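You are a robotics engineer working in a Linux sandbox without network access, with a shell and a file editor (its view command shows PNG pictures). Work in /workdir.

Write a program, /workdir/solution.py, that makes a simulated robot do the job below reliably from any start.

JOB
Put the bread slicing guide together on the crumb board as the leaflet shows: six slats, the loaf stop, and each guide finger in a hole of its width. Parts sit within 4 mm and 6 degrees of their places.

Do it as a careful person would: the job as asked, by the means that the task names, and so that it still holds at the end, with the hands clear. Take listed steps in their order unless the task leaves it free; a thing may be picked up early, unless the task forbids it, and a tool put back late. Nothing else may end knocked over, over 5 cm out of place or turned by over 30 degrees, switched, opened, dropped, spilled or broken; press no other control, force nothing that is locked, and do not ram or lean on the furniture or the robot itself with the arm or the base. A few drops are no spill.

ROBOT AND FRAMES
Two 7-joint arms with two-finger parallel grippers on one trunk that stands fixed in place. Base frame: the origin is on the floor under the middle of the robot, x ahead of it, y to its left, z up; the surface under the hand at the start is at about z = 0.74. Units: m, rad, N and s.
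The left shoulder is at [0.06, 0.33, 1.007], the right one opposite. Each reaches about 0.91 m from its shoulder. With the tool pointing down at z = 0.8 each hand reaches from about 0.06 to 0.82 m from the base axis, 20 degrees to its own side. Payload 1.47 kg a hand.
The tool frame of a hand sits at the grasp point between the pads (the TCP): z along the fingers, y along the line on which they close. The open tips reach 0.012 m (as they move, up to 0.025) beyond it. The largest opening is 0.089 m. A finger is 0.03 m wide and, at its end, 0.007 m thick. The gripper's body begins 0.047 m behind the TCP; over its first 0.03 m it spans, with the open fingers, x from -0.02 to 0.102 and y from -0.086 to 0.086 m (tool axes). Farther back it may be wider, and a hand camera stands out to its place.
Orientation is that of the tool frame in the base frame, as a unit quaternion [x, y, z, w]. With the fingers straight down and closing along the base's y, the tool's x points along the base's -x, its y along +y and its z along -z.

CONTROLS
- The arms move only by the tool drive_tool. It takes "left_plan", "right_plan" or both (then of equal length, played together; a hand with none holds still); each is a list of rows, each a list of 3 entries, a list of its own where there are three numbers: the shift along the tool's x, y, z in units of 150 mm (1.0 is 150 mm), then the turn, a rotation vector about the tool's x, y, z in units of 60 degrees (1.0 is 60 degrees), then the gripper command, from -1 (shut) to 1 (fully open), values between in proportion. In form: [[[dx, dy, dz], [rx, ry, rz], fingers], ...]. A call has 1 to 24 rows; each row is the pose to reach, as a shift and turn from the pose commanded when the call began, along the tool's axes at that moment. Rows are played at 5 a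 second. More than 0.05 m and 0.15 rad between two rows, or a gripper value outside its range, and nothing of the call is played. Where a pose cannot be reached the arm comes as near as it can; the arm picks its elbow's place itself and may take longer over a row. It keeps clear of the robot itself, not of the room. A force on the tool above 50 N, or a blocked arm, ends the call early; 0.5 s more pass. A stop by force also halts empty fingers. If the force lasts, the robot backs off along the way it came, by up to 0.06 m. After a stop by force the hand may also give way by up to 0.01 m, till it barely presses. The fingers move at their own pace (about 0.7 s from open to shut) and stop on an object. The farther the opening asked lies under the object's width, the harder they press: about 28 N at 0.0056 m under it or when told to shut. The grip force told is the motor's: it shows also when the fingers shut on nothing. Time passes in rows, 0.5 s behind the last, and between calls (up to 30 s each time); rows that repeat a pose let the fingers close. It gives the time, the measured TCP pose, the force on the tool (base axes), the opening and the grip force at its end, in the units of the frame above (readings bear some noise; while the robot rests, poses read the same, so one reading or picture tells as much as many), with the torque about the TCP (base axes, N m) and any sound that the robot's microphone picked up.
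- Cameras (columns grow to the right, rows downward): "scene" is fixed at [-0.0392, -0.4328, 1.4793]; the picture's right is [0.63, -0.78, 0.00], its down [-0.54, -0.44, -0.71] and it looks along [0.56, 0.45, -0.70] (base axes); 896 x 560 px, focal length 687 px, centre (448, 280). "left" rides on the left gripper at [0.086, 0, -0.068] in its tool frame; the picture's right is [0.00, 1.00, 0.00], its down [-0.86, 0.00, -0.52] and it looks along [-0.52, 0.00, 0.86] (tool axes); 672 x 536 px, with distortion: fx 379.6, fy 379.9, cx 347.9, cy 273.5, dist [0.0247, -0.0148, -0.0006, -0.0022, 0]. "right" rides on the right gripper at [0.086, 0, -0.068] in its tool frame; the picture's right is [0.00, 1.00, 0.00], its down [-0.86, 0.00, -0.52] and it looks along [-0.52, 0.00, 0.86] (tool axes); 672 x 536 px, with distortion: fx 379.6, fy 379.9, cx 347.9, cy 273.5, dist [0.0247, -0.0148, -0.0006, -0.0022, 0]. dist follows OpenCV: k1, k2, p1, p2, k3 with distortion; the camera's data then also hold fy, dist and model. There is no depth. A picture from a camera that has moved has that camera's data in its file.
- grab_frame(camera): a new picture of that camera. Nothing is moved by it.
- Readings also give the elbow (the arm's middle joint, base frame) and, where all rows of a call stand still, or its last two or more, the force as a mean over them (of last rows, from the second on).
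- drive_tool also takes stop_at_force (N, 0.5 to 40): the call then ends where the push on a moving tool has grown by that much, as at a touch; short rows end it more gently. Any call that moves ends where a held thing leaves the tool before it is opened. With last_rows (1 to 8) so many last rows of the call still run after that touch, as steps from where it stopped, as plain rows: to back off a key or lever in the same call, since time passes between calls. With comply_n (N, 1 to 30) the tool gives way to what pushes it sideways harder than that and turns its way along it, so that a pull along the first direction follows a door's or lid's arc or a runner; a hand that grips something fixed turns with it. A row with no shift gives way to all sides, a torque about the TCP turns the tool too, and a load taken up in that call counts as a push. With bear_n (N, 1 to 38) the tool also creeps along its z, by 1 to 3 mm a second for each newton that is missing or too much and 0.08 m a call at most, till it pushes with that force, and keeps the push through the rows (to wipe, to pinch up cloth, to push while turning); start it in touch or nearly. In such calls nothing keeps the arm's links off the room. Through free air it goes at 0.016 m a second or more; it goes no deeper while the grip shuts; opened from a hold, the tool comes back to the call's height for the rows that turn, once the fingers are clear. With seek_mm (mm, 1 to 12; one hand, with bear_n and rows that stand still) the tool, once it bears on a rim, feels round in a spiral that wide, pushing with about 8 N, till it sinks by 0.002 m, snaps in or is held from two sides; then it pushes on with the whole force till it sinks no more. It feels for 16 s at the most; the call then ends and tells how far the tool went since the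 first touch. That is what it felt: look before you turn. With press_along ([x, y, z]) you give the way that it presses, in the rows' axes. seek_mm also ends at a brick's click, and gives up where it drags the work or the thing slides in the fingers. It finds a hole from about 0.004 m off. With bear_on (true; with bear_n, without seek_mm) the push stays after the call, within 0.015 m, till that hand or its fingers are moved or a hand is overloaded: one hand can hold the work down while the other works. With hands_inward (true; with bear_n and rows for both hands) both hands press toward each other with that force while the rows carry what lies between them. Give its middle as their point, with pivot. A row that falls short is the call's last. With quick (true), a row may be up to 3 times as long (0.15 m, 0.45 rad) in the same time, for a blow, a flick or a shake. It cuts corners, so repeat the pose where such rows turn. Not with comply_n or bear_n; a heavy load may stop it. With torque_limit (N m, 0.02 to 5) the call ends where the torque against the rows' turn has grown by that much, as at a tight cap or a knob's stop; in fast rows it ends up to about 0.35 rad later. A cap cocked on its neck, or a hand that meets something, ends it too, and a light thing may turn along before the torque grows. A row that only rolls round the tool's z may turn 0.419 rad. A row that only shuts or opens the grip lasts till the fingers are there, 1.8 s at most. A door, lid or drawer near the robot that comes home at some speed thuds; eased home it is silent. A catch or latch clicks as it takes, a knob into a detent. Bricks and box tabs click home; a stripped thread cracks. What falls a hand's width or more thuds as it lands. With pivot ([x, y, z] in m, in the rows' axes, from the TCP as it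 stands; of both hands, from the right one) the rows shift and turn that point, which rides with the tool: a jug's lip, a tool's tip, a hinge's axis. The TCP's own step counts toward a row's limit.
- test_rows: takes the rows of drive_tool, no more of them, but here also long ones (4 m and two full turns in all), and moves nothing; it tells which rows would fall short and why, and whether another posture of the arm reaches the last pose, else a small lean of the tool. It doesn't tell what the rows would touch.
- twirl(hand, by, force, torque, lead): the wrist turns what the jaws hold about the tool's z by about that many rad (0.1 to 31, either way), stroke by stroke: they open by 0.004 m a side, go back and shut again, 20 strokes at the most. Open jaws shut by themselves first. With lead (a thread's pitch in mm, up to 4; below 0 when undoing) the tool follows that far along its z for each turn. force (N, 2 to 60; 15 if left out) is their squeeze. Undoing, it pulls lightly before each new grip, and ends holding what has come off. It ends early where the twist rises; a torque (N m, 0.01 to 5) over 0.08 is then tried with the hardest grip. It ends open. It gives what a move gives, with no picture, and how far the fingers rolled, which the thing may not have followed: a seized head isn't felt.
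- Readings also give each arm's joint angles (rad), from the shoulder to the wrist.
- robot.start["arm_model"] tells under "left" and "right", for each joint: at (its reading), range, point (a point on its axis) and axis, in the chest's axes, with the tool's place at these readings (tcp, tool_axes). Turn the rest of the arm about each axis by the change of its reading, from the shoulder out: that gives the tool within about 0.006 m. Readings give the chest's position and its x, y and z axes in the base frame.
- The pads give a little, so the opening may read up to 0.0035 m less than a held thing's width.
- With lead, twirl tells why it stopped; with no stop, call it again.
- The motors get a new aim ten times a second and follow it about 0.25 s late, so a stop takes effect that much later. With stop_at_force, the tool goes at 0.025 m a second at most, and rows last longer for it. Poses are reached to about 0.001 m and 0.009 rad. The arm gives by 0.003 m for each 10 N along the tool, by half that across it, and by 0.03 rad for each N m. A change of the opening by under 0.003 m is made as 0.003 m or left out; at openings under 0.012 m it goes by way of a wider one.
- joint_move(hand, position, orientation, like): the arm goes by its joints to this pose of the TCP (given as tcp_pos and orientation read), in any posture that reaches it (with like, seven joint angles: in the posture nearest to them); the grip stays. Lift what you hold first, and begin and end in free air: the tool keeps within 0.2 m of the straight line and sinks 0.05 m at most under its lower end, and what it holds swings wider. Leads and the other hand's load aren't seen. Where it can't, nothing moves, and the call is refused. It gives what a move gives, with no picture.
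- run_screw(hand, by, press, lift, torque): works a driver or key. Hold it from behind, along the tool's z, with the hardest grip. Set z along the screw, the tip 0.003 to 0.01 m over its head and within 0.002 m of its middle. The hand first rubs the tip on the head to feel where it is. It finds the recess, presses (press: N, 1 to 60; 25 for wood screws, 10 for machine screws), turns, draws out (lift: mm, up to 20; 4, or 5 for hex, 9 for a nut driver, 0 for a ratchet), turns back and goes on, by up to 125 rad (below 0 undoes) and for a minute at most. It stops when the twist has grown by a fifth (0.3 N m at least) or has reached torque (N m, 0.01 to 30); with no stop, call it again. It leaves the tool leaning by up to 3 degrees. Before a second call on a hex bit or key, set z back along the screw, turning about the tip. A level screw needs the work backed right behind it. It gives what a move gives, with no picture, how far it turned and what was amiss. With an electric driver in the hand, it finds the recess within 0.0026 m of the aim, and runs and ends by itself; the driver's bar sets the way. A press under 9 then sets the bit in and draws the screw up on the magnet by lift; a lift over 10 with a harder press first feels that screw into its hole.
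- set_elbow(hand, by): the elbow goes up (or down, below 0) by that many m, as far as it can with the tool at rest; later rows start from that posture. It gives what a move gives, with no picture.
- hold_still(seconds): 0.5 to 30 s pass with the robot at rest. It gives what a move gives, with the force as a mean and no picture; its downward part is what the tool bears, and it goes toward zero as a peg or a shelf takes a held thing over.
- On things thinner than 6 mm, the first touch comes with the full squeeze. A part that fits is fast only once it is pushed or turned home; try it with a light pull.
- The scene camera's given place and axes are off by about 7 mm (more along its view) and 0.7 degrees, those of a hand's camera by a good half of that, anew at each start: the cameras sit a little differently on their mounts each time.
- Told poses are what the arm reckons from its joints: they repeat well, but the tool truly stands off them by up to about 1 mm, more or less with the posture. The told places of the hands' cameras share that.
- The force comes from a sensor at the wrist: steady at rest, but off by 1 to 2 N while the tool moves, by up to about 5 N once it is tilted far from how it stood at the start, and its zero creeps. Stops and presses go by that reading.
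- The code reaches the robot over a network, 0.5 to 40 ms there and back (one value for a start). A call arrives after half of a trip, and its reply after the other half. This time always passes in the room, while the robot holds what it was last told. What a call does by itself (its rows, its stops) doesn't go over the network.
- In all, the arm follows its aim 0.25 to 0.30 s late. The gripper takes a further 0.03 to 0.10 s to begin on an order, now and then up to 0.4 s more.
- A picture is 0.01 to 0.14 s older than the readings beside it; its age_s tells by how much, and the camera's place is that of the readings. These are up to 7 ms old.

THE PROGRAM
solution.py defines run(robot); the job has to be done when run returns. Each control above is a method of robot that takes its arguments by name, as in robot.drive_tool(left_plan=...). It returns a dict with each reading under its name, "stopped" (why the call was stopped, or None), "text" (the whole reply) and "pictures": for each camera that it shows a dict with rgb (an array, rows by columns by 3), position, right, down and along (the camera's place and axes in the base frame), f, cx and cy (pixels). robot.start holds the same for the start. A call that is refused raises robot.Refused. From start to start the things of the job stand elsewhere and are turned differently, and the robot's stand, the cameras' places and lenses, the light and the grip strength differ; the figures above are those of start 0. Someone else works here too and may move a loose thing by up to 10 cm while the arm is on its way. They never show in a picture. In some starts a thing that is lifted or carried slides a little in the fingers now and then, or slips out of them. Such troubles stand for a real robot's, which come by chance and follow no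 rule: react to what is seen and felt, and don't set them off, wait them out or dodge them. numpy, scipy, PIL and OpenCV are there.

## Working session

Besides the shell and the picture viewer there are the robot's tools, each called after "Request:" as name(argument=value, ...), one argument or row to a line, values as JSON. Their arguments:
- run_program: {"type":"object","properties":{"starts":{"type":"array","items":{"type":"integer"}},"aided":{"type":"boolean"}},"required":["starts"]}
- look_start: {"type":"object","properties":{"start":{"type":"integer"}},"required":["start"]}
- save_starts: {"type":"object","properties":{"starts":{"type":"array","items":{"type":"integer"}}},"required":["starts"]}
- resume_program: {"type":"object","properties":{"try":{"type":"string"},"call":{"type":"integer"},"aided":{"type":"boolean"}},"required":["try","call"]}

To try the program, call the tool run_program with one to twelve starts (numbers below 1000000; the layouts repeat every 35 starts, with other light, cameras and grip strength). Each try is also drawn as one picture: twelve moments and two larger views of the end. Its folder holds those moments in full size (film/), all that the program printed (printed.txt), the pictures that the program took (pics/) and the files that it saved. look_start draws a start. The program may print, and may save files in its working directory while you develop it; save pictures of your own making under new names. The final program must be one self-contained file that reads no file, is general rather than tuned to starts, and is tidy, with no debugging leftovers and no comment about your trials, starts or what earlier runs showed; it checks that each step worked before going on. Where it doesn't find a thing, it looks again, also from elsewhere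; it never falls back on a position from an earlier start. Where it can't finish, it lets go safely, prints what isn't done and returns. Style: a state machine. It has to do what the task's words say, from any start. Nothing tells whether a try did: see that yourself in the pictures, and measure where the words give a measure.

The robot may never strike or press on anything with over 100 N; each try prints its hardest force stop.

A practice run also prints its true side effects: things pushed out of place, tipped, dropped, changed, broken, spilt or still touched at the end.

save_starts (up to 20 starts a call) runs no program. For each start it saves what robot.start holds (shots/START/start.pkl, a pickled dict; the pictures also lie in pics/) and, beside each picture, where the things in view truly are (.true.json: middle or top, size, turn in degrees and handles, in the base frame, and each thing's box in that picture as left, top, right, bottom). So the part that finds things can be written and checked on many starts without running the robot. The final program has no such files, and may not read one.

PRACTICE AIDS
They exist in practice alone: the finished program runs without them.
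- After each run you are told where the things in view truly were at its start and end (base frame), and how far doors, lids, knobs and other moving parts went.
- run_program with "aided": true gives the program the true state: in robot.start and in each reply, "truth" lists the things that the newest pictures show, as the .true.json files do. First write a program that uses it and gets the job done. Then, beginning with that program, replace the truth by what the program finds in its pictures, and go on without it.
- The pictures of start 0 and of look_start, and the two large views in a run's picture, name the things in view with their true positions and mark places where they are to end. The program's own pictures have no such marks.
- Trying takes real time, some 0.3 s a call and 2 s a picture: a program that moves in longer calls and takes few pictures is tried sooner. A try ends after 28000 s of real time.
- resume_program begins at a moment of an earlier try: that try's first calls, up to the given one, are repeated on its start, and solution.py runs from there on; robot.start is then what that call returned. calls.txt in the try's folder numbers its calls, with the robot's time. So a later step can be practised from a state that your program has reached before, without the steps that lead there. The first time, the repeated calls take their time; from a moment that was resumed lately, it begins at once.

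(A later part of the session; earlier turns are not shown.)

```bash
cd /workdir && mkdir -p bak/v4 && cp src/*.py bak/v4/ && cat src/p1_geom.py src/p2_models.py
```

```text
"""Puts the bread slicing guide together: slats, loaf stop, then the two rows of guide fingers.

The hand cameras find the things and are calibrated on the board. A planner chooses hand and grasp
for each part, and a state machine (class Job) fetches, seats and checks one part after the other.
Lengths are in m, angles in rad, and poses are 4 x 4 matrices in the base frame unless named otherwise.
"""
import contextlib
import functools
import itertools
from collections import namedtuple

import cv2
import numpy as np
from scipy.optimize import linear_sum_assignment
from scipy.spatial.transform import Rotation


# ---------------------------------------------------------------- geometry

UP = np.array([0.0, 0.0, 1.0])
SIGNS = np.array(list(itertools.product((-1, 1), repeat=3)))


def pose(shift=(0, 0, 0), turn=(0, 0, 0)):
    """Pose, or stack of poses, from a shift and a rotation vector."""
    shift, turn = np.broadcast_arrays(np.asarray(shift, float), np.asarray(turn, float))
    result = np.zeros(shift.shape[:-1] + (4, 4))
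    rotations = Rotation.from_rotvec(turn.reshape(-1, 3).copy()).as_matrix()
    result[..., :3, :3] = rotations.reshape(shift.shape + (3,))
    result[..., :3, 3] = shift
    result[..., 3, 3] = 1
    return result


def frame(x_axis, y_axis, z_axis, origin):
    columns = np.stack(np.broadcast_arrays(x_axis, y_axis, z_axis, origin), -1)
    result = np.zeros(columns.shape[:-2] + (4, 4))
    result[..., :3, :] = columns
    result[..., 3, 3] = 1
    return result


def invert(poses):
    result = np.zeros_like(poses)
    result[..., :3, :3] = np.swapaxes(poses[..., :3, :3], -1, -2)
    result[..., :3, 3:] = -result[..., :3, :3] @ poses[..., :3, 3:]
    result[..., 3, 3] = 1
    return result


def carry(place, points):
    return points @ place[:3, :3].T + place[:3, 3]


def shifted(poses, shift):
    return pose(shift) @ poses


def turn_of(poses):
    return Rotation.from_matrix(poses[..., :3, :3]).as_rotvec()


def difference(first, second):
    """Distance and angle between two poses."""
    step = invert(first) @ second
    return length(step[..., :3, 3]), length(turn_of(step))


def length(vectors):
    return np.linalg.norm(vectors, axis=-1)


def unit(vectors):
    return vectors / np.maximum(length(vectors)[..., None], 1e-12)


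def dot(first, second):
    return (first * second).sum(-1)


def wrap(angle):
    return (angle + np.pi) % (2 * np.pi) - np.pi


class Boxes(namedtuple("Boxes", "poses halves colours")):
    """A set of boxes: their poses, half sizes and colour classes."""

    @staticmethod
    def join(sets):
        return Boxes(*(np.concatenate(field) for field in zip(*sets)))

    @staticmethod
    def spanning(spans, colour):
        """Boxes along the axes, each given as (x0, x1, y0, y1, z0, z1)."""
        spans = np.reshape(spans, (-1, 3, 2))
        return Boxes(pose(spans.mean(2)), np.ptp(spans, axis=2) / 2, np.full(len(spans), colour))

    def at(self, place):
        return self._replace(poses=place @ self.poses)

    def grown(self, margin):
        return self._replace(halves=self.halves + margin)

    def entries(self, origin, targets):
        """Where the rays to the targets enter each box: 1 is at the target, infinity is a miss."""
        inverse = invert(self.poses)
        start = (inverse[:, :3, :3] @ origin + inverse[:, :3, 3])[:, None]
        way = (targets - origin) @ self.poses[:, :3, :3]
        way[np.abs(way) < 1e-9] = 1e-9
        middle, half = -start / way, self.halves[:, None] / np.abs(way)
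        enter, leave = (middle - half).max(2), (middle + half).min(2)
        return np.where((enter < leave) & (leave > 0), enter, np.inf).T

    def gaps(self, poses, halves, enough=0.03):
        """Least gap from these boxes to others, whose poses may be stacked in any shape."""
        shape = poses.shape[:-2]
        halves = np.broadcast_to(halves, shape + (3,)).reshape(-1, 3)
        poses = poses.reshape(-1, 4, 4)
        least = np.full(len(poses), enough)
        radii = length(halves)
        for inverse, own in zip(invert(self.poses), self.halves):
            centres = carry(inverse, poses[:, :3, 3])
            near = np.flatnonzero(length(np.maximum(np.abs(centres) - own, 0)) - radii < least)
            if len(near):
                gap = separation(own, centres[near], inverse[:3, :3] @ poses[near, :3, :3], halves[near])
                least[near] = np.minimum(least[near], gap)
        return least.reshape(shape)

    def clearance(self, body, places):
        """Least gap from these boxes to a body of boxes, for each of its places."""
        return self.gaps(places[..., None, :, :] @ body.poses, body.halves).min(-1)

    def lowest(self, places):
        """Height of the lowest corner, for each of the places."""
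        poses = places[..., None, :, :] @ self.poses
        return (poses[..., 2, 3] - dot(np.abs(poses[..., 2, :3]), self.halves)).min(-1)


def separation(own, centres, rotations, halves):
    """Widest gap along the separating axes between a box at the origin and each of some others."""
    sizes = np.abs(rotations)
    first = np.abs(centres) - own - (sizes @ halves[..., None])[..., 0]
    second = np.abs((centres[:, None] @ rotations)[:, 0]) - own @ sizes - halves
    a, b = [1, 2, 0], [2, 0, 1]
    apart = np.abs(centres[:, b, None] * rotations[:, a] - centres[:, a, None] * rotations[:, b])
    taken = (own[a, None] * sizes[:, b] + own[b, None] * sizes[:, a]
             + halves[:, None, a] * sizes[:, :, b] + halves[:, None, b] * sizes[:, :, a])
    sine = np.sqrt(np.maximum(1 - rotations ** 2, 0))
    crossed = np.where(sine > 0.05, (apart - taken) / np.maximum(sine, 0.05), -1)
    return np.maximum(np.maximum(first, second).max(1), crossed.max((1, 2)))


# ---------------------------------------------------------------- the things

TABLE_Z = 0.74
UNSEEN, BLUE, BROWN, WOOD, PALE, BLACK, MOTLEY = range(7)


class Kind:
    """Shape and colour of a sort of thing, in a frame at its middle.

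    Its outline is a box, with the edges of its two z faces chamfered and the others slightly so.
    """

    def __init__(self, name, size, colour, chamfer=0.0, spans=None):
        self.name, self.colour = name, colour
        self.half = np.array(size) / 2
        self.long_axis = self.half.argmax()
        cuts = chamfer * np.array([(1, 1, 0), (0.3, 0, 1), (0, 0.3, 1)])
        self.corners = np.vstack([SIGNS * (self.half - cut) for cut in cuts])
        self.core = np.array(list(itertools.product(*(
            np.linspace(0.0035 - half, half - 0.0035, min(int(half / 0.0059) + 1, 12)) for half in self.half))))
        self.boxes = Boxes.spanning(spans or np.stack([-self.half, self.half], 1), colour)
        turns = pose(turn=np.pi * np.vstack([np.zeros(3), np.eye(3)]))
        square = size[0] == size[1]
        self.symmetries = np.vstack([turns, turns @ pose(turn=UP * np.pi / 2)]) if square else turns

    def resting(self, axis=2):
        """Its pose over a spot of the table when that one of its axes is upright, and its half sizes then."""
        rotation = np.roll(np.eye(3), 2 - axis, 0)
        half = rotation @ self.half
        return frame(*rotation.T, UP * half[2]), half

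    def levelled(self, place):
        """The pose at which it rests on the table, if this one is close to it; else the pose as it is."""
        axis = np.abs(place[2, :3]).argmax()
        tilt = np.cross(place[:3, axis] * np.sign(place[2, axis]), UP)
        level = frame(*(pose(turn=tilt) @ place)[:3, :3].T, [*place[:2, 3], TABLE_Z + self.half[axis]])
        return level if length(carry(level, self.corners) - carry(place, self.corners)).max() < 0.004 else place

    def on_table(self, place):
        """Whether it rests on the table with a whole face."""
        return np.sort(carry(place, SIGNS * self.half)[:, 2])[3] < TABLE_Z + 0.003

    def rolled(self, place):
        """The poses, turned about its long axis, at which one of its other axes lies level."""
        along = place[:3, self.long_axis]
        others = np.delete(place[:3, :3], self.long_axis, 1).T
        angles = np.arctan2(-others[:, 2], np.cross(along, others)[:, 2])
        return place @ pose(turn=np.outer(angles, np.eye(3)[self.long_axis]))


SLAT = Kind("slat", (0.024, 0.135, 0.012), BROWN, 0.002)
STOP = Kind("loaf stop", (0.012, 0.135, 0.080), BROWN, 0.002)
NARROW = Kind("narrow guide finger", (0.012, 0.012, 0.105), WOOD, 0.0015)
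MEDIUM = Kind("medium guide finger", (0.018, 0.012, 0.105), WOOD, 0.0015)
WIDE = Kind("wide guide finger", (0.026, 0.012, 0.105), WOOD, 0.0015)
FINGERS = (NARROW, MEDIUM, WIDE)
RACK = Kind("rack", (0.176, 0.092, 0.028), PALE)
BOARD = Kind("crumb board", (0.280, 0.184, 0.032), WOOD, spans=[
    (-0.14, 0.14, 0.060, 0.092, -0.016, 0.016), (-0.14, 0.14, -0.092, -0.060, -0.016, 0.016),
    (-0.14, -0.13, -0.06, 0.06, -0.016, 0.004), (0.13, 0.14, -0.06, 0.06, -0.016, 0.004),
    (-0.13, 0.13, -0.06, 0.06, -0.016, -0.008)])
LEAFLET = Kind("leaflet", (0.020, 0.420, 0.300), MOTLEY)
LEAFLET_FOOT = Kind("leaflet's foot", (0.200, 0.420, 0.006), PALE)
LEAFLET_ON_FOOT = pose((-0.1, 0, 0), (0, np.radians(28), 0)) @ pose((0.01, 0, 0.15))
PARTS = {STOP: 1, SLAT: 6, WIDE: 4, MEDIUM: 4, NARROW: 4}

# The board's seats, in its own frame; the loaf stop is at its -x end.
PLAY = 0.0004
STOP_X, STOP_FLOOR = -0.119, -0.006
NOTCH_XS, NOTCH_FLOOR, RAIL_Y = (-0.088, -0.049, -0.010, 0.029, 0.068, 0.107), 0.004, 0.060
HOLES = ((-0.101, NARROW), (-0.085, NARROW), (-0.066, MEDIUM), (-0.044, MEDIUM), (-0.018, WIDE), (0.012, WIDE))
HOLE_Y, HOLE_FLOOR = 0.080, -0.006
RACK_HOLES, RACK_FLOOR = list(itertools.product((-0.06, 0.0, 0.06), (-0.028, 0.028))), -0.008


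class Thing:
    """Something on the table. A part also knows the seat that it sits in, if any."""

    def __init__(self, kind, place, seat=None):
        self.kind, self.pose, self.seat = kind, place, seat

    @property
    def boxes(self):
        return self.kind.boxes.at(self.pose)

    @property
    def position(self):
        return self.pose[:3, 3]


class Seat:
    """A place for a part: in the board (with its step of the leaflet), in a rack or on the table.

    The part stands there with the given axis upright, on a floor that lies some depth under the holder's top.
    Seats with the same hold allow the same grasps.
    """

    def __init__(self, holder, kind, floor, step=None, axis=2):
        self.holder, self.kind, self.floor, self.step = holder, kind, floor, step
        self.local = floor @ kind.resting(axis)[0]
        self.depth = max(holder.kind.half[2] - floor[2, 3], 0)
        self.hold = kind, axis, step is not None and kind in FINGERS

    @property
    def pose(self):
        return self.holder.pose @ self.local

    def holds(self, part):
        """Whether a part's pose is that of this seat, well within what the job allows."""
        distances, angles = difference(self.pose, part.pose @ part.kind.symmetries)
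        return part.kind is self.kind and distances[0] < 0.003 and angles.min() < np.radians(5)


def board_seats(board):
    seats = [Seat(board, SLAT, pose((x, 0, NOTCH_FLOOR)), step=2) for x in NOTCH_XS]
    seats.append(Seat(board, STOP, pose((STOP_X, 0, STOP_FLOOR)), step=3))
    for step, side in ((4, 1), (5, -1)):
        seats += [Seat(board, kind, pose((x, side * HOLE_Y, HOLE_FLOOR)), step) for x, kind in HOLES]
    return seats


def board_edges():
    """The edges of the rails' top faces."""
    end, side = BOARD.half[:2]
    lines = [((-end, side), (end, side)), ((end, side), (end, RAIL_Y)), ((-end, RAIL_Y), (-end, side))]
    for x, kind in HOLES:
        dx, dy = kind.half[:2] + PLAY
        ring = [(x - dx, HOLE_Y - dy), (x + dx, HOLE_Y - dy), (x + dx, HOLE_Y + dy), (x - dx, HOLE_Y + dy)]
        lines += zip(ring, ring[1:] + ring[:1])
    for x, kind in [(STOP_X, STOP)] + [(x, SLAT) for x in NOTCH_XS]:
        dx, dy = kind.half[:2] + PLAY
        notch = [(x + dx, RAIL_Y), (x + dx, dy), (x - dx, dy), (x - dx, RAIL_Y)]
        lines += zip(notch, notch[1:])
    lines = np.concatenate([np.array(lines), np.full((len(lines), 2, 1), BOARD.half[2])], 2)
    lines = np.concatenate([lines, lines[:, ::-1] * [1, -1, 1]])
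    return along_lines(lines[:, 0], lines[:, 1], 0.004)


def along_lines(starts, ends, spacing):
    """Evenly spread points inside some line segments, with the direction and the number of the line at each."""
    counts = np.maximum((length(ends - starts) / spacing).astype(int), 1)
    line = np.repeat(np.arange(len(counts)), counts)
    share = np.concatenate([np.arange(1, count + 1) / (count + 1) for count in counts])
    return starts[line] + share[:, None] * (ends - starts)[line], unit(ends - starts)[line], line


BOARD_EDGES = board_edges()
TABLE = Thing(Kind("table", (3.0, 3.0, 0.1), BLUE), pose(UP * (TABLE_Z - 0.05)))
NO_BOXES = Boxes(np.zeros((0, 4, 4)), np.zeros((0, 3)), np.zeros(0, int))


# ---------------------------------------------------------------- the robot's body

MAX_OPENING = 0.089
PAD_HALF_WIDTH, PAD_LENGTH = 0.015, 0.039
CAMERA_PITCH = np.radians(31.12)
UPPER_ARM, FOREARM = np.hypot(0.293, 0.0525), np.hypot(0.3425, 0.0775)
UPPER_ARM_BEND, FOREARM_BEND = np.arctan2(0.0525, 0.293), np.arctan2(0.0775, 0.3425)
WRIST_OFFSET, WRIST_TO_TCP = 0.076, 0.247
MAX_STRETCH, MAX_ROLL = 0.645, 2.95
FOREARM_HALF = np.array([0.05, 0.08, 0.11])
FINGERS_DOWN = pose(turn=(0, np.pi, 0))
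PALM = Boxes.spanning([(-0.022, 0.031, -0.051, 0.051, -0.075, -0.047),
                       (-0.034, 0.037, -0.051, 0.051, -0.150, -0.075),
                       (-0.056, -0.030, -0.022, 0.022, -0.119, -0.077),
                       (0.037, 0.085, -0.006, 0.006, -0.122, -0.083),
                       (-0.043, 0.043, -0.043, 0.043, -0.290, -0.150)], BLACK)
CAMERA_HOUSING = Boxes(pose([(0.093, 0, -0.080)], (0, -CAMERA_PITCH, 0)), np.full((1, 3), 0.0135), np.array([BLACK]))


def tip_of(opening):
    """How far the fingertips stand out beyond the TCP; they swing on links."""
    return np.sqrt(0.055 ** 2 - (opening / 2 - 0.009) ** 2) - 0.030


def jaw_boxes(opening):
    """Pads (the first two boxes), finger backs and links, in the tool frame."""
    inner, tip = opening / 2, tip_of(opening)
    swing = np.arcsin((inner - 0.009) / 0.055)
    pivot, joint = np.array([0, 0.035, -0.091]), np.array([0, inner + 0.009, tip - 0.046])
    knee = pivot + 0.051 * np.array([0, np.sin(swing + 0.40), np.cos(swing + 0.40)])
    sets = [Boxes.spanning([(-0.0155, 0.0155, inner, inner + 0.007, tip - PAD_LENGTH, tip)], BLACK),
            Boxes.spanning([(-0.008, 0.008, inner, inner + 0.013, tip - 0.045, tip - 0.009)], BLACK)]
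    for start, end, half_width in ((joint, np.array([0, 0.02, -0.076]), 0.014), (joint, knee, 0.012), (knee, pivot, 0.007)):
        way = unit(end - start)
        place = frame([1, 0, 0], np.cross(way, [1, 0, 0]), way, (start + end) / 2)
        half = np.array([[half_width, 0.007, length(end - start) / 2 + 0.005]])
        sets.append(Boxes(place[None], half, np.array([BLACK])))
    return Boxes.join([boxes.at(side) for boxes in sets for side in (np.eye(4), pose(turn=UP * np.pi))])


def hand_boxes(opening):
    """The whole hand, in the tool frame, with some room round all that lies behind the fingers."""
    jaws = jaw_boxes(opening)
    return Boxes.join([jaws.grown(np.repeat([0, 0.001], [4, 6])[:, None]), PALM.grown(0.003), CAMERA_HOUSING.grown(0.003)])


def tool_pose(position, heading, lean=0.0):
    """Tool pose with the camera toward the heading, and the fingers leaning that way from straight down."""
    return pose(position, UP * (heading + np.pi)) @ FINGERS_DOWN @ pose(turn=np.multiply.outer(lean, (0, 1, 0)))


class Posture:
    """The arm with its elbow up, at a stack of tool poses."""

    def __init__(self, shoulder, tools):
        axis = tools[..., :3, 2]
        flange = tools[..., :3, 3] - WRIST_TO_TCP * axis
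        forearm = unit(flange - shoulder)
        for _ in range(6):
            offset = unit(forearm - dot(forearm, axis)[..., None] * axis)
            self.wrist = flange - WRIST_OFFSET * offset
            span = self.wrist - shoulder
            self.stretch = length(span)
            ahead = unit(span * [1, 1, 0])
            rise = np.arcsin(span[..., 2] / self.stretch)
            upper = rise + corner_angle(UPPER_ARM, self.stretch, FOREARM)
            lower = rise - corner_angle(FOREARM, self.stretch, UPPER_ARM) - FOREARM_BEND
            forearm = np.cos(lower)[..., None] * ahead + np.sin(lower)[..., None] * UP
        hinge = unit(np.cross(forearm, axis))
        self.forearm = frame(np.cross(hinge, forearm), hinge, forearm, self.wrist - 0.06 * forearm)
        self.heading = np.arctan2(ahead[..., 1], ahead[..., 0])
        self.lean = np.pi / 2 - upper - UPPER_ARM_BEND
        self.fold = upper + UPPER_ARM_BEND - lower
        self.bend = np.arccos(np.clip(dot(forearm, axis), -1, 1))
        self.roll = np.arctan2(dot(offset, tools[..., :3, 1]), dot(offset, tools[..., :3, 0]))

    def reachable(self, slack=0.0):
        """Whether the arm gets there, with a slack from 0 to 1 left to the limits of its joints."""
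        return ((self.stretch < MAX_STRETCH - 0.004 * slack) & (self.stretch > 0.2)
                & (np.abs(self.roll) < MAX_ROLL - 0.15 * slack) & (self.bend > 0.2 + 0.1 * slack) & (self.bend < 2.2))

    def joints(self, side):
        """Joint angles of the left (side 1) or right (side -1) arm."""
        return [float(angle) for angle in (-side * self.heading, self.lean, 0, self.fold, 0, self.bend, side * self.roll)]


def corner_angle(first, second, opposite):
    return np.arccos(np.clip((first ** 2 + second ** 2 - opposite ** 2) / (2 * first * second), -1, 1))
```

```bash
cd /workdir && cat src/p3_vision.py
```

```text
# ---------------------------------------------------------------- pictures

TABLE_TINT = np.array([-0.20, 0.17])
Edges = namedtuple("Edges", "points pixels normals weights sought")
FLAT = np.array([0.01, 0.01, 0.0004, 0.002, 0.002, 0.1])
FREE = np.array([0.01, 0.01, 0.01, 0.1, 0.1, 0.1])
ENOUGH_EDGES = 21


class Fit(namedtuple("Fit", "pose agreeing sought")):
    """A measured pose, with the weight of the edges that agree with it and of all that should be in view."""

    @property
    def share(self):
        return self.agreeing / max(self.sought, 1)

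    @property
    def support(self):
        """Like the share, but less where few edges are in view."""
        return self.agreeing / max(self.sought, ENOUGH_EDGES)


def told_camera(picture):
    place = frame(picture["right"], picture["down"], picture["along"], picture["position"])
    return pose(place[:3, 3], turn_of(place))


def sample(image, pixels, interpolation=cv2.INTER_LINEAR):
    pixels = pixels.astype(np.float32)
    return cv2.remap(image, pixels[..., 0], pixels[..., 1], interpolation)


class Shot:
    """A picture of a hand camera, with a colour class for each pixel. Boxes on the tool hide a part of it."""

    def __init__(self, hand, picture, hidden):
        self.hand, self.hidden = hand, hidden
        self.told = told_camera(picture)
        self.tool = self.told @ invert(hand.told_mount)
        self.focal = np.array([picture["f"], picture.get("fy", picture["f"])])
        self.centre = np.array([picture["cx"], picture["cy"]]) - 0.5
        self.distortion = picture.get("dist", np.zeros(5))
        self.image = np.asarray(picture["rgb"], np.float32)
        self.classify()

    @property
    def camera(self):
        return self.told @ self.hand.mount_error

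    def pixels(self, points):
        """Pixels of points given in the camera's frame."""
        flat = points[..., :2] / np.maximum(points[..., 2:], 1e-3)
        x, y = np.moveaxis(np.clip(flat, -3, 3), -1, 0)
        k1, k2, p1, p2, k3 = self.distortion
        square = np.minimum(x * x + y * y, 1.6)
        radial = 1 + square * (k1 + square * (k2 + square * k3))
        bent = np.stack([x * radial + 2 * p1 * x * y + p2 * (square + 2 * x * x),
                         y * radial + 2 * p2 * x * y + p1 * (square + 2 * y * y)], -1)
        return bent * self.focal + self.centre

    def project(self, points):
        return self.pixels(carry(invert(self.camera), points))

    def classes_at(self, points):
        framed = np.pad(self.classes, 1)
        pixels = np.clip(self.project(points) + 1.5, 0, np.array(framed.shape[::-1]) - 1).astype(int)
        return framed[pixels[..., 1], pixels[..., 0]]

    def outline_mask(self, boxes):
        mask = np.zeros(self.image.shape[:2], np.uint8)
        for place, half in zip(boxes.poses, boxes.halves):
            corners = np.round(self.project(carry(place, SIGNS * half))).astype(np.int32)
            cv2.fillConvexPoly(mask, cv2.convexHull(corners), 1)
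        return mask

    def classify(self):
        """Colour classes, judged against the table's blue so that the camera's cast drops out."""
        self.mask = self.outline_mask(self.hidden.at(self.tool))
        smooth = cv2.GaussianBlur(self.image, (0, 0), 1.0) + 4
        tint = np.log(smooth[..., ::2] / smooth[..., 1:2])
        light = smooth[..., 1]
        usable = ((self.mask == 0) & (light > 50))[::4, ::4]
        tints, lights = tint[::4, ::4][usable], light[::4, ::4][usable]
        if self.hand.table_tint is None:
            self.hand.table_tint = tints[np.argsort(tints[:, 1] - tints[:, 0])[int(0.9 * len(tints))]]
        table = length(tints - self.hand.table_tint) < 0.08
        if table.mean() > 0.1:
            self.hand.table_tint, self.hand.table_light = np.median(tints[table], 0), np.median(lights[table])
        red, blue = np.moveaxis(tint - self.hand.table_tint + TABLE_TINT, -1, 0)
        light = light / self.hand.table_light
        classes = np.where(light > 0.6, PALE, BLACK).astype(np.uint8)
        classes[blue < -0.15] = WOOD
        classes[(red > 0.025) & (red + 0.75 * blue > -0.005) & (light < 1.35)] = BROWN
        clipped = cv2.dilate((smooth.max(2) > 250).astype(np.uint8), np.ones((7, 7), np.uint8))
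        classes[(blue - red > 0.2) & (light < 2) & (clipped == 0)] = BLUE
        classes[self.mask > 0] = UNSEEN
        self.classes = classes

    def agreement(self, kind, place, blockers):
        """Share of the points in a thing that show its colour, of those in plain view; 1 if too few are."""
        points = carry(place, kind.core)
        classes = self.classes_at(points)
        clear = ~np.isin(classes, (UNSEEN, BLACK)) & (blockers.grown(0.002).entries(self.camera[:3, 3], points) > 1).all(1)
        return np.mean(classes[clear] == kind.colour) if clear.mean() > 0.25 else 1.0

    def votes(self, points, colour, known):
        """For each point, how much this picture speaks for an unknown thing of that colour there; 0 if it is hidden."""
        classes = self.classes_at(points)
        entries = known.grown(np.where(known.colours == colour, 0.0015, -0.001)[:, None]).entries(self.camera[:3, 3], points)
        explained = np.isin(known.colours[entries.argmin(1)], (colour, MOTLEY)) & np.isfinite(entries.min(1))
        votes = np.where(classes == colour, np.where(explained, 0.1, 1), -1.5)
        return votes * (entries.min(1) > 1) * ~np.isin(classes, (UNSEEN, BLACK))

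    def find_edges(self, kind, place, blockers, reach):
        """Looks for a thing's edges within reach (pixels) of where its pose puts them.

        Each edge in view has about the same weight, however many points it has.
        """
        eye = self.camera[:3, 3]
        points, ways, lines, outward = edge_points(kind, carry(invert(place), eye))
        pixels = self.project(carry(place, points))
        tangents = unit(self.project(carry(place, points + 0.001 * ways)) - pixels)
        normals = tangents[:, ::-1] * [-1, 1]
        normals *= np.sign(dot(self.project(carry(place, points + 0.001 * outward)) - pixels, normals))[:, None]
        border = reach + 4
        clear = ((pixels > border) & (pixels < np.array(self.image.shape[1::-1]) - border)).all(1)
        for step in (-3, 0, 3):
            clear &= sample(self.mask, (pixels + step * normals)[None], cv2.INTER_NEAREST)[0] == 0
        if len(blockers.poses):
            entries = blockers.grown(0.0005).entries(eye, carry(place, points + 0.001 * outward))
            clear &= entries.min(1) > 0.995
            if kind not in (BOARD, RACK):
                behind = entries.argmin(1)
                clear &= np.isinf(entries.min(1)) | (blockers.colours[behind] != kind.colour)
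        points, lines, pixels, normals, tangents = (field[clear] for field in (points, lines, pixels, normals, tangents))
        if not len(points):
            return Edges(points, pixels, normals, np.zeros(0), 0)
        offsets, found = self.strongest_steps(kind, pixels, normals, tangents, reach)
        weights = np.minimum(8 / np.bincount(lines)[lines], 1)
        pixels = pixels + offsets[:, None] * normals
        return Edges(points[found], pixels[found], normals[found], weights[found], weights.sum())

    def strongest_steps(self, kind, pixels, normals, tangents, reach):
        """Along each normal, the offset of the best step out of the thing's colour."""
        steps = np.arange(-reach - 2.5, reach + 2.6, 0.5)
        line = pixels[:, None] + steps[:, None] * normals[:, None]
        profile = sum(sample(self.image, line + side * tangents[:, None]) for side in (-1, 0, 1)) / 3
        own = sample(self.classes, line, cv2.INTER_NEAREST) == kind.colour
        change = profile[:, 5:-3] - profile[:, 3:-5]
        inside, outside = own[:, :-8], own[:, 8:]
        if kind in (BOARD, RACK):
            slope, belief = -change[..., :2].mean(2), 0.3 + 0.7 * inside
        else:
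            slope, belief = length(change), (0.3 + 0.7 * inside) * (1 - 0.9 * outside)
        strength = slope / np.sqrt(profile[:, 4:-4].mean(2) + 10) * belief
        peaks = (slope[:, 1:-1] >= slope[:, 2:]) & (slope[:, 1:-1] > slope[:, :-2])
        scores = np.minimum(strength[:, 1:-1], 2.5) * peaks * np.exp(-0.5 * (steps[5:-5] / reach) ** 2)
        rows, best = np.arange(len(pixels)), scores.argmax(1)
        before, peak, after = (slope[rows, best + step] for step in range(3))
        fraction = 0.25 * (before - after) / np.minimum(before - 2 * peak + after, -1e-6)
        return steps[5:-5][best] + fraction, scores.max(1) > 0.35


def edge_points(kind, eye):
    """Points on the edges by which a thing is measured from this eye, as along_lines gives them, and the ways out."""
    if kind in (BOARD, RACK):
        ring = np.array([(1, 1, 1), (1, -1, 1), (-1, -1, 1), (-1, 1, 1)]) * kind.half
        points, ways, lines = BOARD_EDGES if kind is BOARD else along_lines(ring, np.roll(ring, -1, 0), 0.005)
        return points, ways, lines, np.cross(UP, ways)
    ahead = unit(-eye)
    across = unit(np.cross(ahead, np.eye(3)[np.abs(ahead).argmin()]))
    rays = (kind.corners - eye) @ np.stack([across, np.cross(ahead, across), ahead], 1)
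    flat = (rays[:, :2] / np.maximum(rays[:, 2:], 1e-3)).astype(np.float32)
    ring = kind.corners[cv2.convexHull(flat, returnPoints=False)[:, 0]]
    spans = np.roll(ring, -1, 0) - ring
    long = length(spans) > 0.005
    spacing = np.clip(length(spans[long]) / 12, 0.0015, 0.025 * max(length(eye), 0.08))
    points, ways, lines = along_lines(ring[long], (ring + spans)[long], spacing)
    outward = unit(np.cross(ways, points - eye))
    return points, ways, lines, outward * np.sign(dot(outward, points))[:, None]


def adjust(kind, shots, blockers, place_of, camera_of, spread, reaches):
    """Finds the unknowns that lay a thing's edges on those of the pictures.

    place_of(x) and camera_of(x, shot) give the poses for the unknowns x, which are expected within their
    spread of zero. Gives x and the fit.
    """
    x = np.zeros(len(spread))
    nudges = np.diag(spread * 1e-3)
    for reach in reaches:
        edges = [shot.find_edges(kind, shot.camera @ invert(camera_of(x, shot)) @ place_of(x),
                                 blockers, reach) for shot in shots]

        def misses(x):
            place = place_of(x)
            return np.concatenate([
                dot(shot.pixels(carry(invert(camera_of(x, shot)) @ place, points)) - pixels, normals)
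                for shot, (points, pixels, normals, *_) in zip(shots, edges)])

        miss = misses(x)
        slopes = np.stack([misses(x + nudge) - miss for nudge in nudges], 1) * 1e3
        step = np.zeros(len(x))
        for scale in np.maximum(reach * np.array([1, 0.5, 0.3, 0.2, 0.2]), 0.4):
            weights = 0.15 / (scale ** 2 + (miss + slopes @ step) ** 2)
            step = -np.linalg.solve(slopes.T @ (slopes * weights[:, None]) + np.eye(len(x)),
                                    slopes.T @ (weights * miss) + x / spread)
        x = x + step * spread
    agreeing = np.concatenate([edge.weights for edge in edges]) @ (np.abs(misses(x)) < 1.2)
    return x, Fit(place_of(x), agreeing, sum(edge.sought for edge in edges))


def measure(kind, guess, shots, blockers, spread=FLAT, reaches=(8, 5, 3, 2), pivot=None):
    """A thing's pose near a guess. The spread is along the pivot's axes, or else the base axes at its middle."""
    pivot = pose(guess[:3, 3]) if pivot is None else pivot
    relative = invert(pivot) @ guess

    def place_of(x):
        return pivot @ pose(x[:3], x[3:]) @ relative

    return adjust(kind, shots, blockers, place_of, lambda x, shot: shot.camera, spread, reaches)[1]


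def calibration(hands, guess, shots):
    """Fits the board's pose and the mounts of the hand cameras to pictures of the board from all round.

    Gives the board's fit and the error of each mount.
    """
    spread = np.concatenate([FLAT] + [[0.004] * 3 + [0.012] * 3] * len(hands)
                            + [[0.0004] * 3 + [0.0008] * 3] * len(shots))

    def part(x, index):
        return pose(x[6 * index:6 * index + 3], x[6 * index + 3:6 * index + 6])

    def camera_of(x, shot):
        return shot.told @ part(x, 1 + len(hands) + shots.index(shot)) @ part(x, 1 + hands.index(shot.hand))

    x, fit = adjust(BOARD, shots, NO_BOXES, lambda x: guess @ part(x, 0), camera_of, spread, (14, 10, 6, 4, 2, 2))
    return fit, [part(x, 1 + index) for index in range(len(hands))]


class Chart:
    """What some pictures show at each cell of a grid over the table."""

    CELL = 0.004
    XS, YS = np.arange(0.16, 1.16, CELL), np.arange(-0.84, 0.84, CELL)

    def __init__(self, shots):
        self.shots = shots
        self.grid = np.stack(np.meshgrid(self.XS, self.YS, TABLE_Z, indexing="ij"), -1)[:, :, 0]
        self.layers = {}
        blue = cv2.morphologyEx(self.bare(0).astype(np.uint8), cv2.MORPH_OPEN, np.ones((12, 12), np.uint8))
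        self.table = np.zeros(blue.shape, np.float32)
        if blue.any():
            cv2.fillConvexPoly(self.table, cv2.convexHull(cv2.findNonZero(blue)), 1)
        self.near_table = cv2.dilate(self.table, np.ones((11, 11), np.uint8))

    def count(self, height, *colours):
        """In how many pictures each cell, at this height over the table, shows one of the colours."""
        if height not in self.layers:
            self.layers[height] = np.array([shot.classes_at(self.grid + UP * height) for shot in self.shots])
        return np.isin(self.layers[height], colours).sum(0).astype(np.float32)

    def share(self, height, colours, others):
        own = self.count(height, *colours)
        return self.near_table * own / (own + self.count(height, *others) + 0.2)

    def bare(self, height):
        """Cells through which some picture sees the table."""
        return np.minimum(self.count(height, BLUE), 1)

    def empty(self, height):
        """Cells that are bare or lie beyond the table's edges."""
        return np.maximum(self.bare(height), 0.8 * (1 - self.table))

    def outside(self, place, half):
        """Cells that a rectangle leaves free."""
        return (np.abs(carry(invert(place), self.grid)[..., :2]) > half[:2]).any(-1)

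    def roomy_spots(self, radius):
        """Evenly spread points of the table that lie at least that far from its edges."""
        inner = cv2.distanceTransform(np.pad(self.table, 1).astype(np.uint8), cv2.DIST_L2, 3)[1:-1, 1:-1]
        return self.grid[::10, ::10][inner[::10, ::10] * self.CELL > radius]

    def scan(self, half, inside, around, yaws, band=0.012, strictness=1):
        """Yields the poses of rectangles on the table, by how well they fit the maps for inside and rim."""
        size = int((length(half[:2]) + 2 * band) / self.CELL) + 1
        dx, dy = np.mgrid[-size:size + 1, -size:size + 1] * self.CELL
        best, best_yaw = np.zeros(inside.shape, np.float32), np.zeros(inside.shape)
        for yaw in yaws:
            out = np.maximum(np.abs(dx * np.cos(yaw) + dy * np.sin(yaw)) - half[0],
                             np.abs(dy * np.cos(yaw) - dx * np.sin(yaw)) - half[1])
            filled, rimmed = (
                cv2.filter2D(image, -1, (kernel / kernel.sum()).astype(np.float32), borderType=cv2.BORDER_CONSTANT)
                for image, kernel in ((inside, out < 0), (around, (out > 0.002) & (out < 0.002 + band))))
            score = filled ** strictness * rimmed
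            best_yaw[score > best] = yaw
            best = np.maximum(best, score)
        while best.max() > 0.3:
            cell = np.unravel_index(best.argmax(), best.shape)
            place = pose(self.grid[cell], UP * best_yaw[cell])
            yield place
            best *= self.outside(place, half + 0.012)


class Space:
    """The space over the table, in cells, without those through which some picture sees the table."""

    HEIGHTS = np.arange(0.002, 0.15, Chart.CELL)

    def __init__(self, chart):
        self.shots, self.random = chart.shots, np.random.default_rng(0)
        self.corner = chart.grid[0, 0] + UP * self.HEIGHTS[0]
        self.scores = np.zeros(chart.table.shape + self.HEIGHTS.shape, np.float32)
        self.points = (chart.grid[chart.near_table > 0][:, None] + self.HEIGHTS[:, None] * UP).reshape(-1, 3)
        for shot in self.shots:
            self.points = self.points[shot.classes_at(self.points) != BLUE]
        self.classes = np.array([shot.classes_at(self.points) for shot in self.shots])
        self.traces = self.points[:0]

    def cells(self, points):
        indices = np.clip((points - self.corner) / Chart.CELL + 0.5, 0, np.array(self.scores.shape) - 1).astype(int)
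        return tuple(np.moveaxis(indices, -1, 0))

    def trace(self, colour, known):
        """Scores the cells by what speaks for a thing of that colour besides the known ones."""
        counts = (self.classes == colour).sum(0)
        points = self.points[counts >= 2]
        points = points[known.gaps(pose(points), np.zeros(3), enough=0.001) > 0]
        votes = np.array([shot.votes(points, colour, known) for shot in self.shots])
        scores = votes.sum(0) / ((votes != 0).sum(0) + 1)
        self.scores[:] = -0.5
        self.scores[self.cells(self.points[(counts == 1) & ((self.classes != UNSEEN).sum(0) == 1)])] = 0.3
        self.scores[self.cells(points)] = scores
        self.traces = points[scores > 0.35]

    def rule_out(self, kind, place):
        """Keeps later searches away from this pose."""
        near = (np.abs(carry(invert(place), self.traces)) < kind.half + 0.008).all(1)
        self.scores[self.cells(self.traces[near])] = 0
        self.traces = self.traces[~near]

    def search(self, kind, level):
        """The pose at which a thing best fills the traced cells, by ever finer random steps; None if it fills too few.

        With level, only poses are tried at which it rests on the table with a face.
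        """
        if len(self.traces) < 12:
            return None
        if level:
            spots = self.random.choice(self.traces, 1500) * [1, 1, 0] + UP * TABLE_Z
            floors = pose(spots, np.outer(self.random.uniform(0, np.pi, len(spots)), UP))
            poses = np.concatenate([floors @ kind.resting(axis)[0] for axis in range(3)])
        else:
            poses = pose(self.random.choice(self.traces, 12000), Rotation.random(12000, self.random).as_rotvec())
        for spread in np.geomspace(1, 0.1, 9):
            points = kind.core @ np.swapaxes(poses[:, :3, :3], 1, 2) + poses[:, None, :3, 3]
            scores = self.scores[self.cells(points)].mean(1) - 10 * np.maximum(TABLE_Z - points[..., 2].min(1), 0)
            best = poses[np.argsort(-scores)[:60]]
            shifts, turns = spread * self.random.normal(size=(2, 20, len(best), 3))
            if level:
                upright = np.abs(best[:, 2, :3])
                shifts, turns = shifts * (1 - upright), turns * upright
            steps = pose(shifts * (0.003 + 0.2 * kind.half), turns * (0.06 + 3 * kind.half))
            poses = np.concatenate([best, (best @ steps).reshape(-1, 4, 4)])
        return best[0] if scores.max() > 0.1 else None
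```

```bash
cd /workdir && cat src/p4_scene.py
```

```text
# ---------------------------------------------------------------- what stands where

class Setback(Exception):
    """A step did not go as planned."""


ALL_YAWS = np.radians(np.arange(0, 180, 4))
IN_SEAT = np.array([0.0005, 0.0005, 0.0003, 0.003, 0.003, 0.01])
PERCHED = np.array([0.0006, 0.0006, 0.005, 0.05, 0.005, 0.01])
PERCHED_FINGER = np.array([0.0006, 0.0006, 0.005, 0.005, 0.005, 0.01])
AT_REST = np.array([0.001, 0.001, 0.003, 0.01, 0.01, 0.02])


class Scene:
    """All that is known of the things on the table."""

    def __init__(self):
        self.board = Thing(BOARD, np.eye(4))
        self.seats = board_seats(self.board)
        self.fixtures, self.racks, self.holes, self.parts = [], [], [], []
        self.chart, self.suspects = None, []

    def boxes(self, *left_out):
        things = [self.board] + self.fixtures + self.racks + self.parts
        return Boxes.join([NO_BOXES] + [thing.boxes for thing in things if thing not in left_out])

    def obstacles(self, hand, *left_out):
        """What a hand has to keep clear of, while the other one waits at home."""
        waiting = PALM.grown(0.04).at(hand.partner.home)
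        return Boxes.join([self.boxes(*left_out), TABLE.boxes, waiting])

    def is_empty(self, seat):
        return all(part.seat is None or length(part.seat.pose[:2, 3] - seat.pose[:2, 3]) > 0.005 for part in self.parts)

    def open_seats(self):
        return list(filter(self.is_empty, self.seats))

    def due_step(self):
        """The leaflet's first unfinished step."""
        return min((seat.step for seat in self.open_seats()), default=None)

    def due_seats(self):
        """The open seats of the step that is due. A row of fingers grows without gaps."""
        open_seats, step = self.open_seats(), self.due_step()
        row = [seat for seat in self.seats if seat.step == step]
        taken = [index for index, seat in enumerate(row) if seat not in open_seats]
        return [seat for index, seat in enumerate(row) if seat in open_seats and (
            seat.kind not in FINGERS or not taken or index - 1 in taken or index + 1 in taken)]

    def spare_parts(self):
        return [part for part in self.parts if part.seat not in self.seats]

    def strays(self):
        """Loose parts that do not rest squarely on the table."""
        return [part for part in self.parts if part.seat is None and not part.kind.on_table(part.pose)]

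    def missing(self):
        return [kind for kind, count in PARTS.items() if sum(part.kind is kind for part in self.parts) < count]

    def move(self, thing, place):
        """Takes note of a thing's pose; what sits in it goes along."""
        for part in self.parts:
            if part.seat and part.seat.holder is thing:
                part.pose = place @ invert(thing.pose) @ part.pose
        thing.pose = place

    def update(self, thing, shots, spread=FLAT, extra=NO_BOXES):
        """Measures a thing again near where it was, and takes note if most of its edges in view agree. Gives the fit."""
        guess, blockers = thing.kind.levelled(thing.pose), Boxes.join([self.boxes(thing), extra])
        fit = max((measure(thing.kind, guess, shots, blockers, spread, reaches) for reaches in ((4, 3, 2), (8, 5, 3, 2))),
                  key=lambda fit: fit.support)
        if fit.share > 0.66:
            self.move(thing, fit.pose)
        return fit

    def shows(self, part, shots, share=0.6):
        """Whether the pictures show a part's colour where it should be."""
        blockers = self.boxes(part)
        return min(shot.agreement(part.kind, part.pose, blockers) for shot in shots) > share

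    def review(self, shots):
        """Checks all that is known against new pictures, forgets what is not there, and looks for what is missing."""
        self.chart, self.suspects = Chart(shots), []
        self.find_board(shots)
        self.parts = [part for part in self.parts if part.seat]
        free = self.chart.outside(self.board.pose, BOARD.half)
        free &= self.find_leaflet(free)
        self.find_racks(shots, free)
        self.parts = [part for part in self.parts if part.seat.holder in [self.board] + self.racks]
        self.parts = [part for part in self.parts if self.is_seated(part, shots)]
        self.find_in_racks(shots)
        if self.missing():
            space = Space(self.chart)
            for colour in (BROWN, WOOD):
                self.find_loose(colour, space, shots)
            self.find_covered(shots)

    # ---- board, leaflet and racks

    @staticmethod
    def board_guesses(chart):
        """Rough poses of the board, with either end ahead."""
        stance, half = BOARD.resting()
        top = 2 * half[2]
        for spot in chart.scan(half, chart.share(top, (WOOD, BROWN), (BLUE,)), chart.empty(top), ALL_YAWS):
            return [spot @ stance @ pose(turn=UP * yaw) for yaw in (0, np.pi)]
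        raise Setback("the crumb board is not to be seen")

    def find_board(self, shots):
        seated = Boxes.join([NO_BOXES] + [part.kind.boxes.at(part.seat.local) for part in self.parts if part.seat in self.seats])
        fits = []
        for guess in [self.board.pose] + self.board_guesses(self.chart):
            for reaches in ((12, 8, 5), (5, 3, 2)):
                fit = measure(BOARD, BOARD.levelled(guess), shots, seated.at(guess), reaches=reaches)
                guess = fit.pose
            fits.append(fit)
            if fit.support > 0.85:
                break
        best = max(fits, key=lambda fit: fit.support)
        if best.support < 0.7:
            raise Setback("the crumb board cannot be made out")
        self.move(self.board, best.pose)

    def find_leaflet(self, free):
        """Finds the leaflet by the front of its foot; gives the cells that it leaves free."""
        chart, half = self.chart, LEAFLET_FOOT.half
        front = half * [0.5, 1, 1]
        solid = chart.near_table * free * (1 - chart.bare(0)) * np.minimum(chart.count(0, PALE, WOOD, BROWN) + 0.9, 1)
        for spot in itertools.islice(chart.scan(front, solid, chart.bare(0), np.radians(np.arange(-30, 31, 2)), 0.02, 4), 1):
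            foot = spot @ pose(half - front)
            self.fixtures = [Thing(LEAFLET_FOOT, foot), Thing(LEAFLET, foot @ LEAFLET_ON_FOOT)]
        if not self.fixtures:
            raise Setback("the leaflet is not to be seen")
        return chart.outside(self.fixtures[0].pose @ pose((half[0], 0, 0)), half * [2, 1, 1])

    def find_racks(self, shots, free):
        chart, (stance, half) = self.chart, RACK.resting()
        self.racks = [rack for rack in self.racks if self.update(rack, shots).support > 0.66]
        self.holes = [hole for hole in self.holes if hole.holder in self.racks]
        for rack in self.racks:
            free = free & chart.outside(rack.pose, half + 0.01)
        inside = free * chart.share(2 * half[2], (PALE,), (BLUE,))
        for spot in itertools.islice(chart.scan(half, inside, chart.empty(2 * half[2]), ALL_YAWS), 4):
            fit = measure(RACK, spot @ stance, shots, self.boxes())
            if fit.support > 0.6:
                self.racks.append(Thing(RACK, fit.pose))
                self.holes += [Seat(self.racks[-1], NARROW, pose((x, y, RACK_FLOOR))) for x, y in RACK_HOLES]

    # ---- parts

    def is_seated(self, part, shots):
        """Checks that a part sits in its seat and has not come to rest higher up; by colour where its edges are faint."""
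        place, spread = part.seat.pose, PERCHED_FINGER if part.kind in FINGERS else PERCHED
        fit = measure(part.kind, place, shots, self.boxes(part), spread, (12, 8, 5, 3, 2), place)
        if fit.support > 0.45:
            part.pose = fit.pose
        likely = fit.support > 0.45 or fit.sought < ENOUGH_EDGES
        return part.seat.holds(part) and (fit.support > 0.66 or likely and self.shows(part, shots))

    def find_covered(self, shots):
        """Looks in the board's seats for missing parts, now that it is known what lies over them."""
        for seat in self.open_seats():
            part = Thing(seat.kind, seat.pose, seat)
            if seat.kind in self.missing() and self.is_seated(part, shots):
                self.parts.append(part)

    def find_in_racks(self, shots):
        """Looks for fingers that stand in the racks, and tells their widths apart by their edges."""
        blockers = self.boxes()
        holes = [hole for hole in filter(self.is_empty, self.holes)
                 if min(shot.agreement(NARROW, hole.pose, blockers) for shot in shots) > 0.6]
        for hole in holes:
            others = Boxes.join([blockers] + [NARROW.boxes.at(other.pose) for other in holes if other is not hole])
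            fits = {kind: measure(kind, hole.pose, shots, others, IN_SEAT, (3, 2)) for kind in FINGERS}
            kind = max(FINGERS, key=lambda kind: fits[kind].support)
            if fits[kind].support > 0.6 and kind in self.missing():
                self.parts.append(Thing(kind, fits[kind].pose, Seat(hole.holder, kind, hole.floor)))

    def find_loose(self, colour, space, shots):
        """Looks for the missing parts of one colour, however they lie. Notes spots that need a closer look."""
        changed, doubts = True, 0
        while doubts < 3 and any(kind.colour == colour for kind in self.missing()):
            if changed:
                space.trace(colour, self.boxes())
            results = []
            for level in (True, False):
                if all(support < 0.85 for support, _ in results):
                    guesses = [(kind, space.search(kind, level)) for kind in self.missing() if kind.colour == colour]
                    results += [self.try_part(kind, guess, shots) for kind, guess in guesses if guess is not None]
            if not results:
                return
            support, part = max(results, key=lambda result: result[0])
            changed = support > 0.6
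            if changed:
                part.seat = next((seat for seat in self.open_seats() if seat.holds(part)), None)
                self.parts.append(part)
            else:
                self.suspects.append(part.position)
                space.rule_out(part.kind, part.pose)
                doubts += 1

    def try_part(self, kind, guess, shots):
        """The part that fits the pictures best near a guess, with its support; none if it would float or not show."""
        blockers, results = self.boxes(), [(0.0, Thing(kind, guess))]
        for start in [guess, *kind.rolled(guess)]:
            fit = measure(kind, start, shots, blockers, FREE, (10, 6, 4, 3, 2))
            if kind.on_table(kind.levelled(fit.pose)):
                fit = measure(kind, kind.levelled(fit.pose), shots, blockers, FLAT, (4, 2))
            part = Thing(kind, fit.pose)
            if (kind.on_table(fit.pose) or blockers.gaps(fit.pose, kind.half) < 0.004) and self.shows(part, shots):
                results.append((fit.support, part))
        return max(results, key=lambda result: result[0])
```

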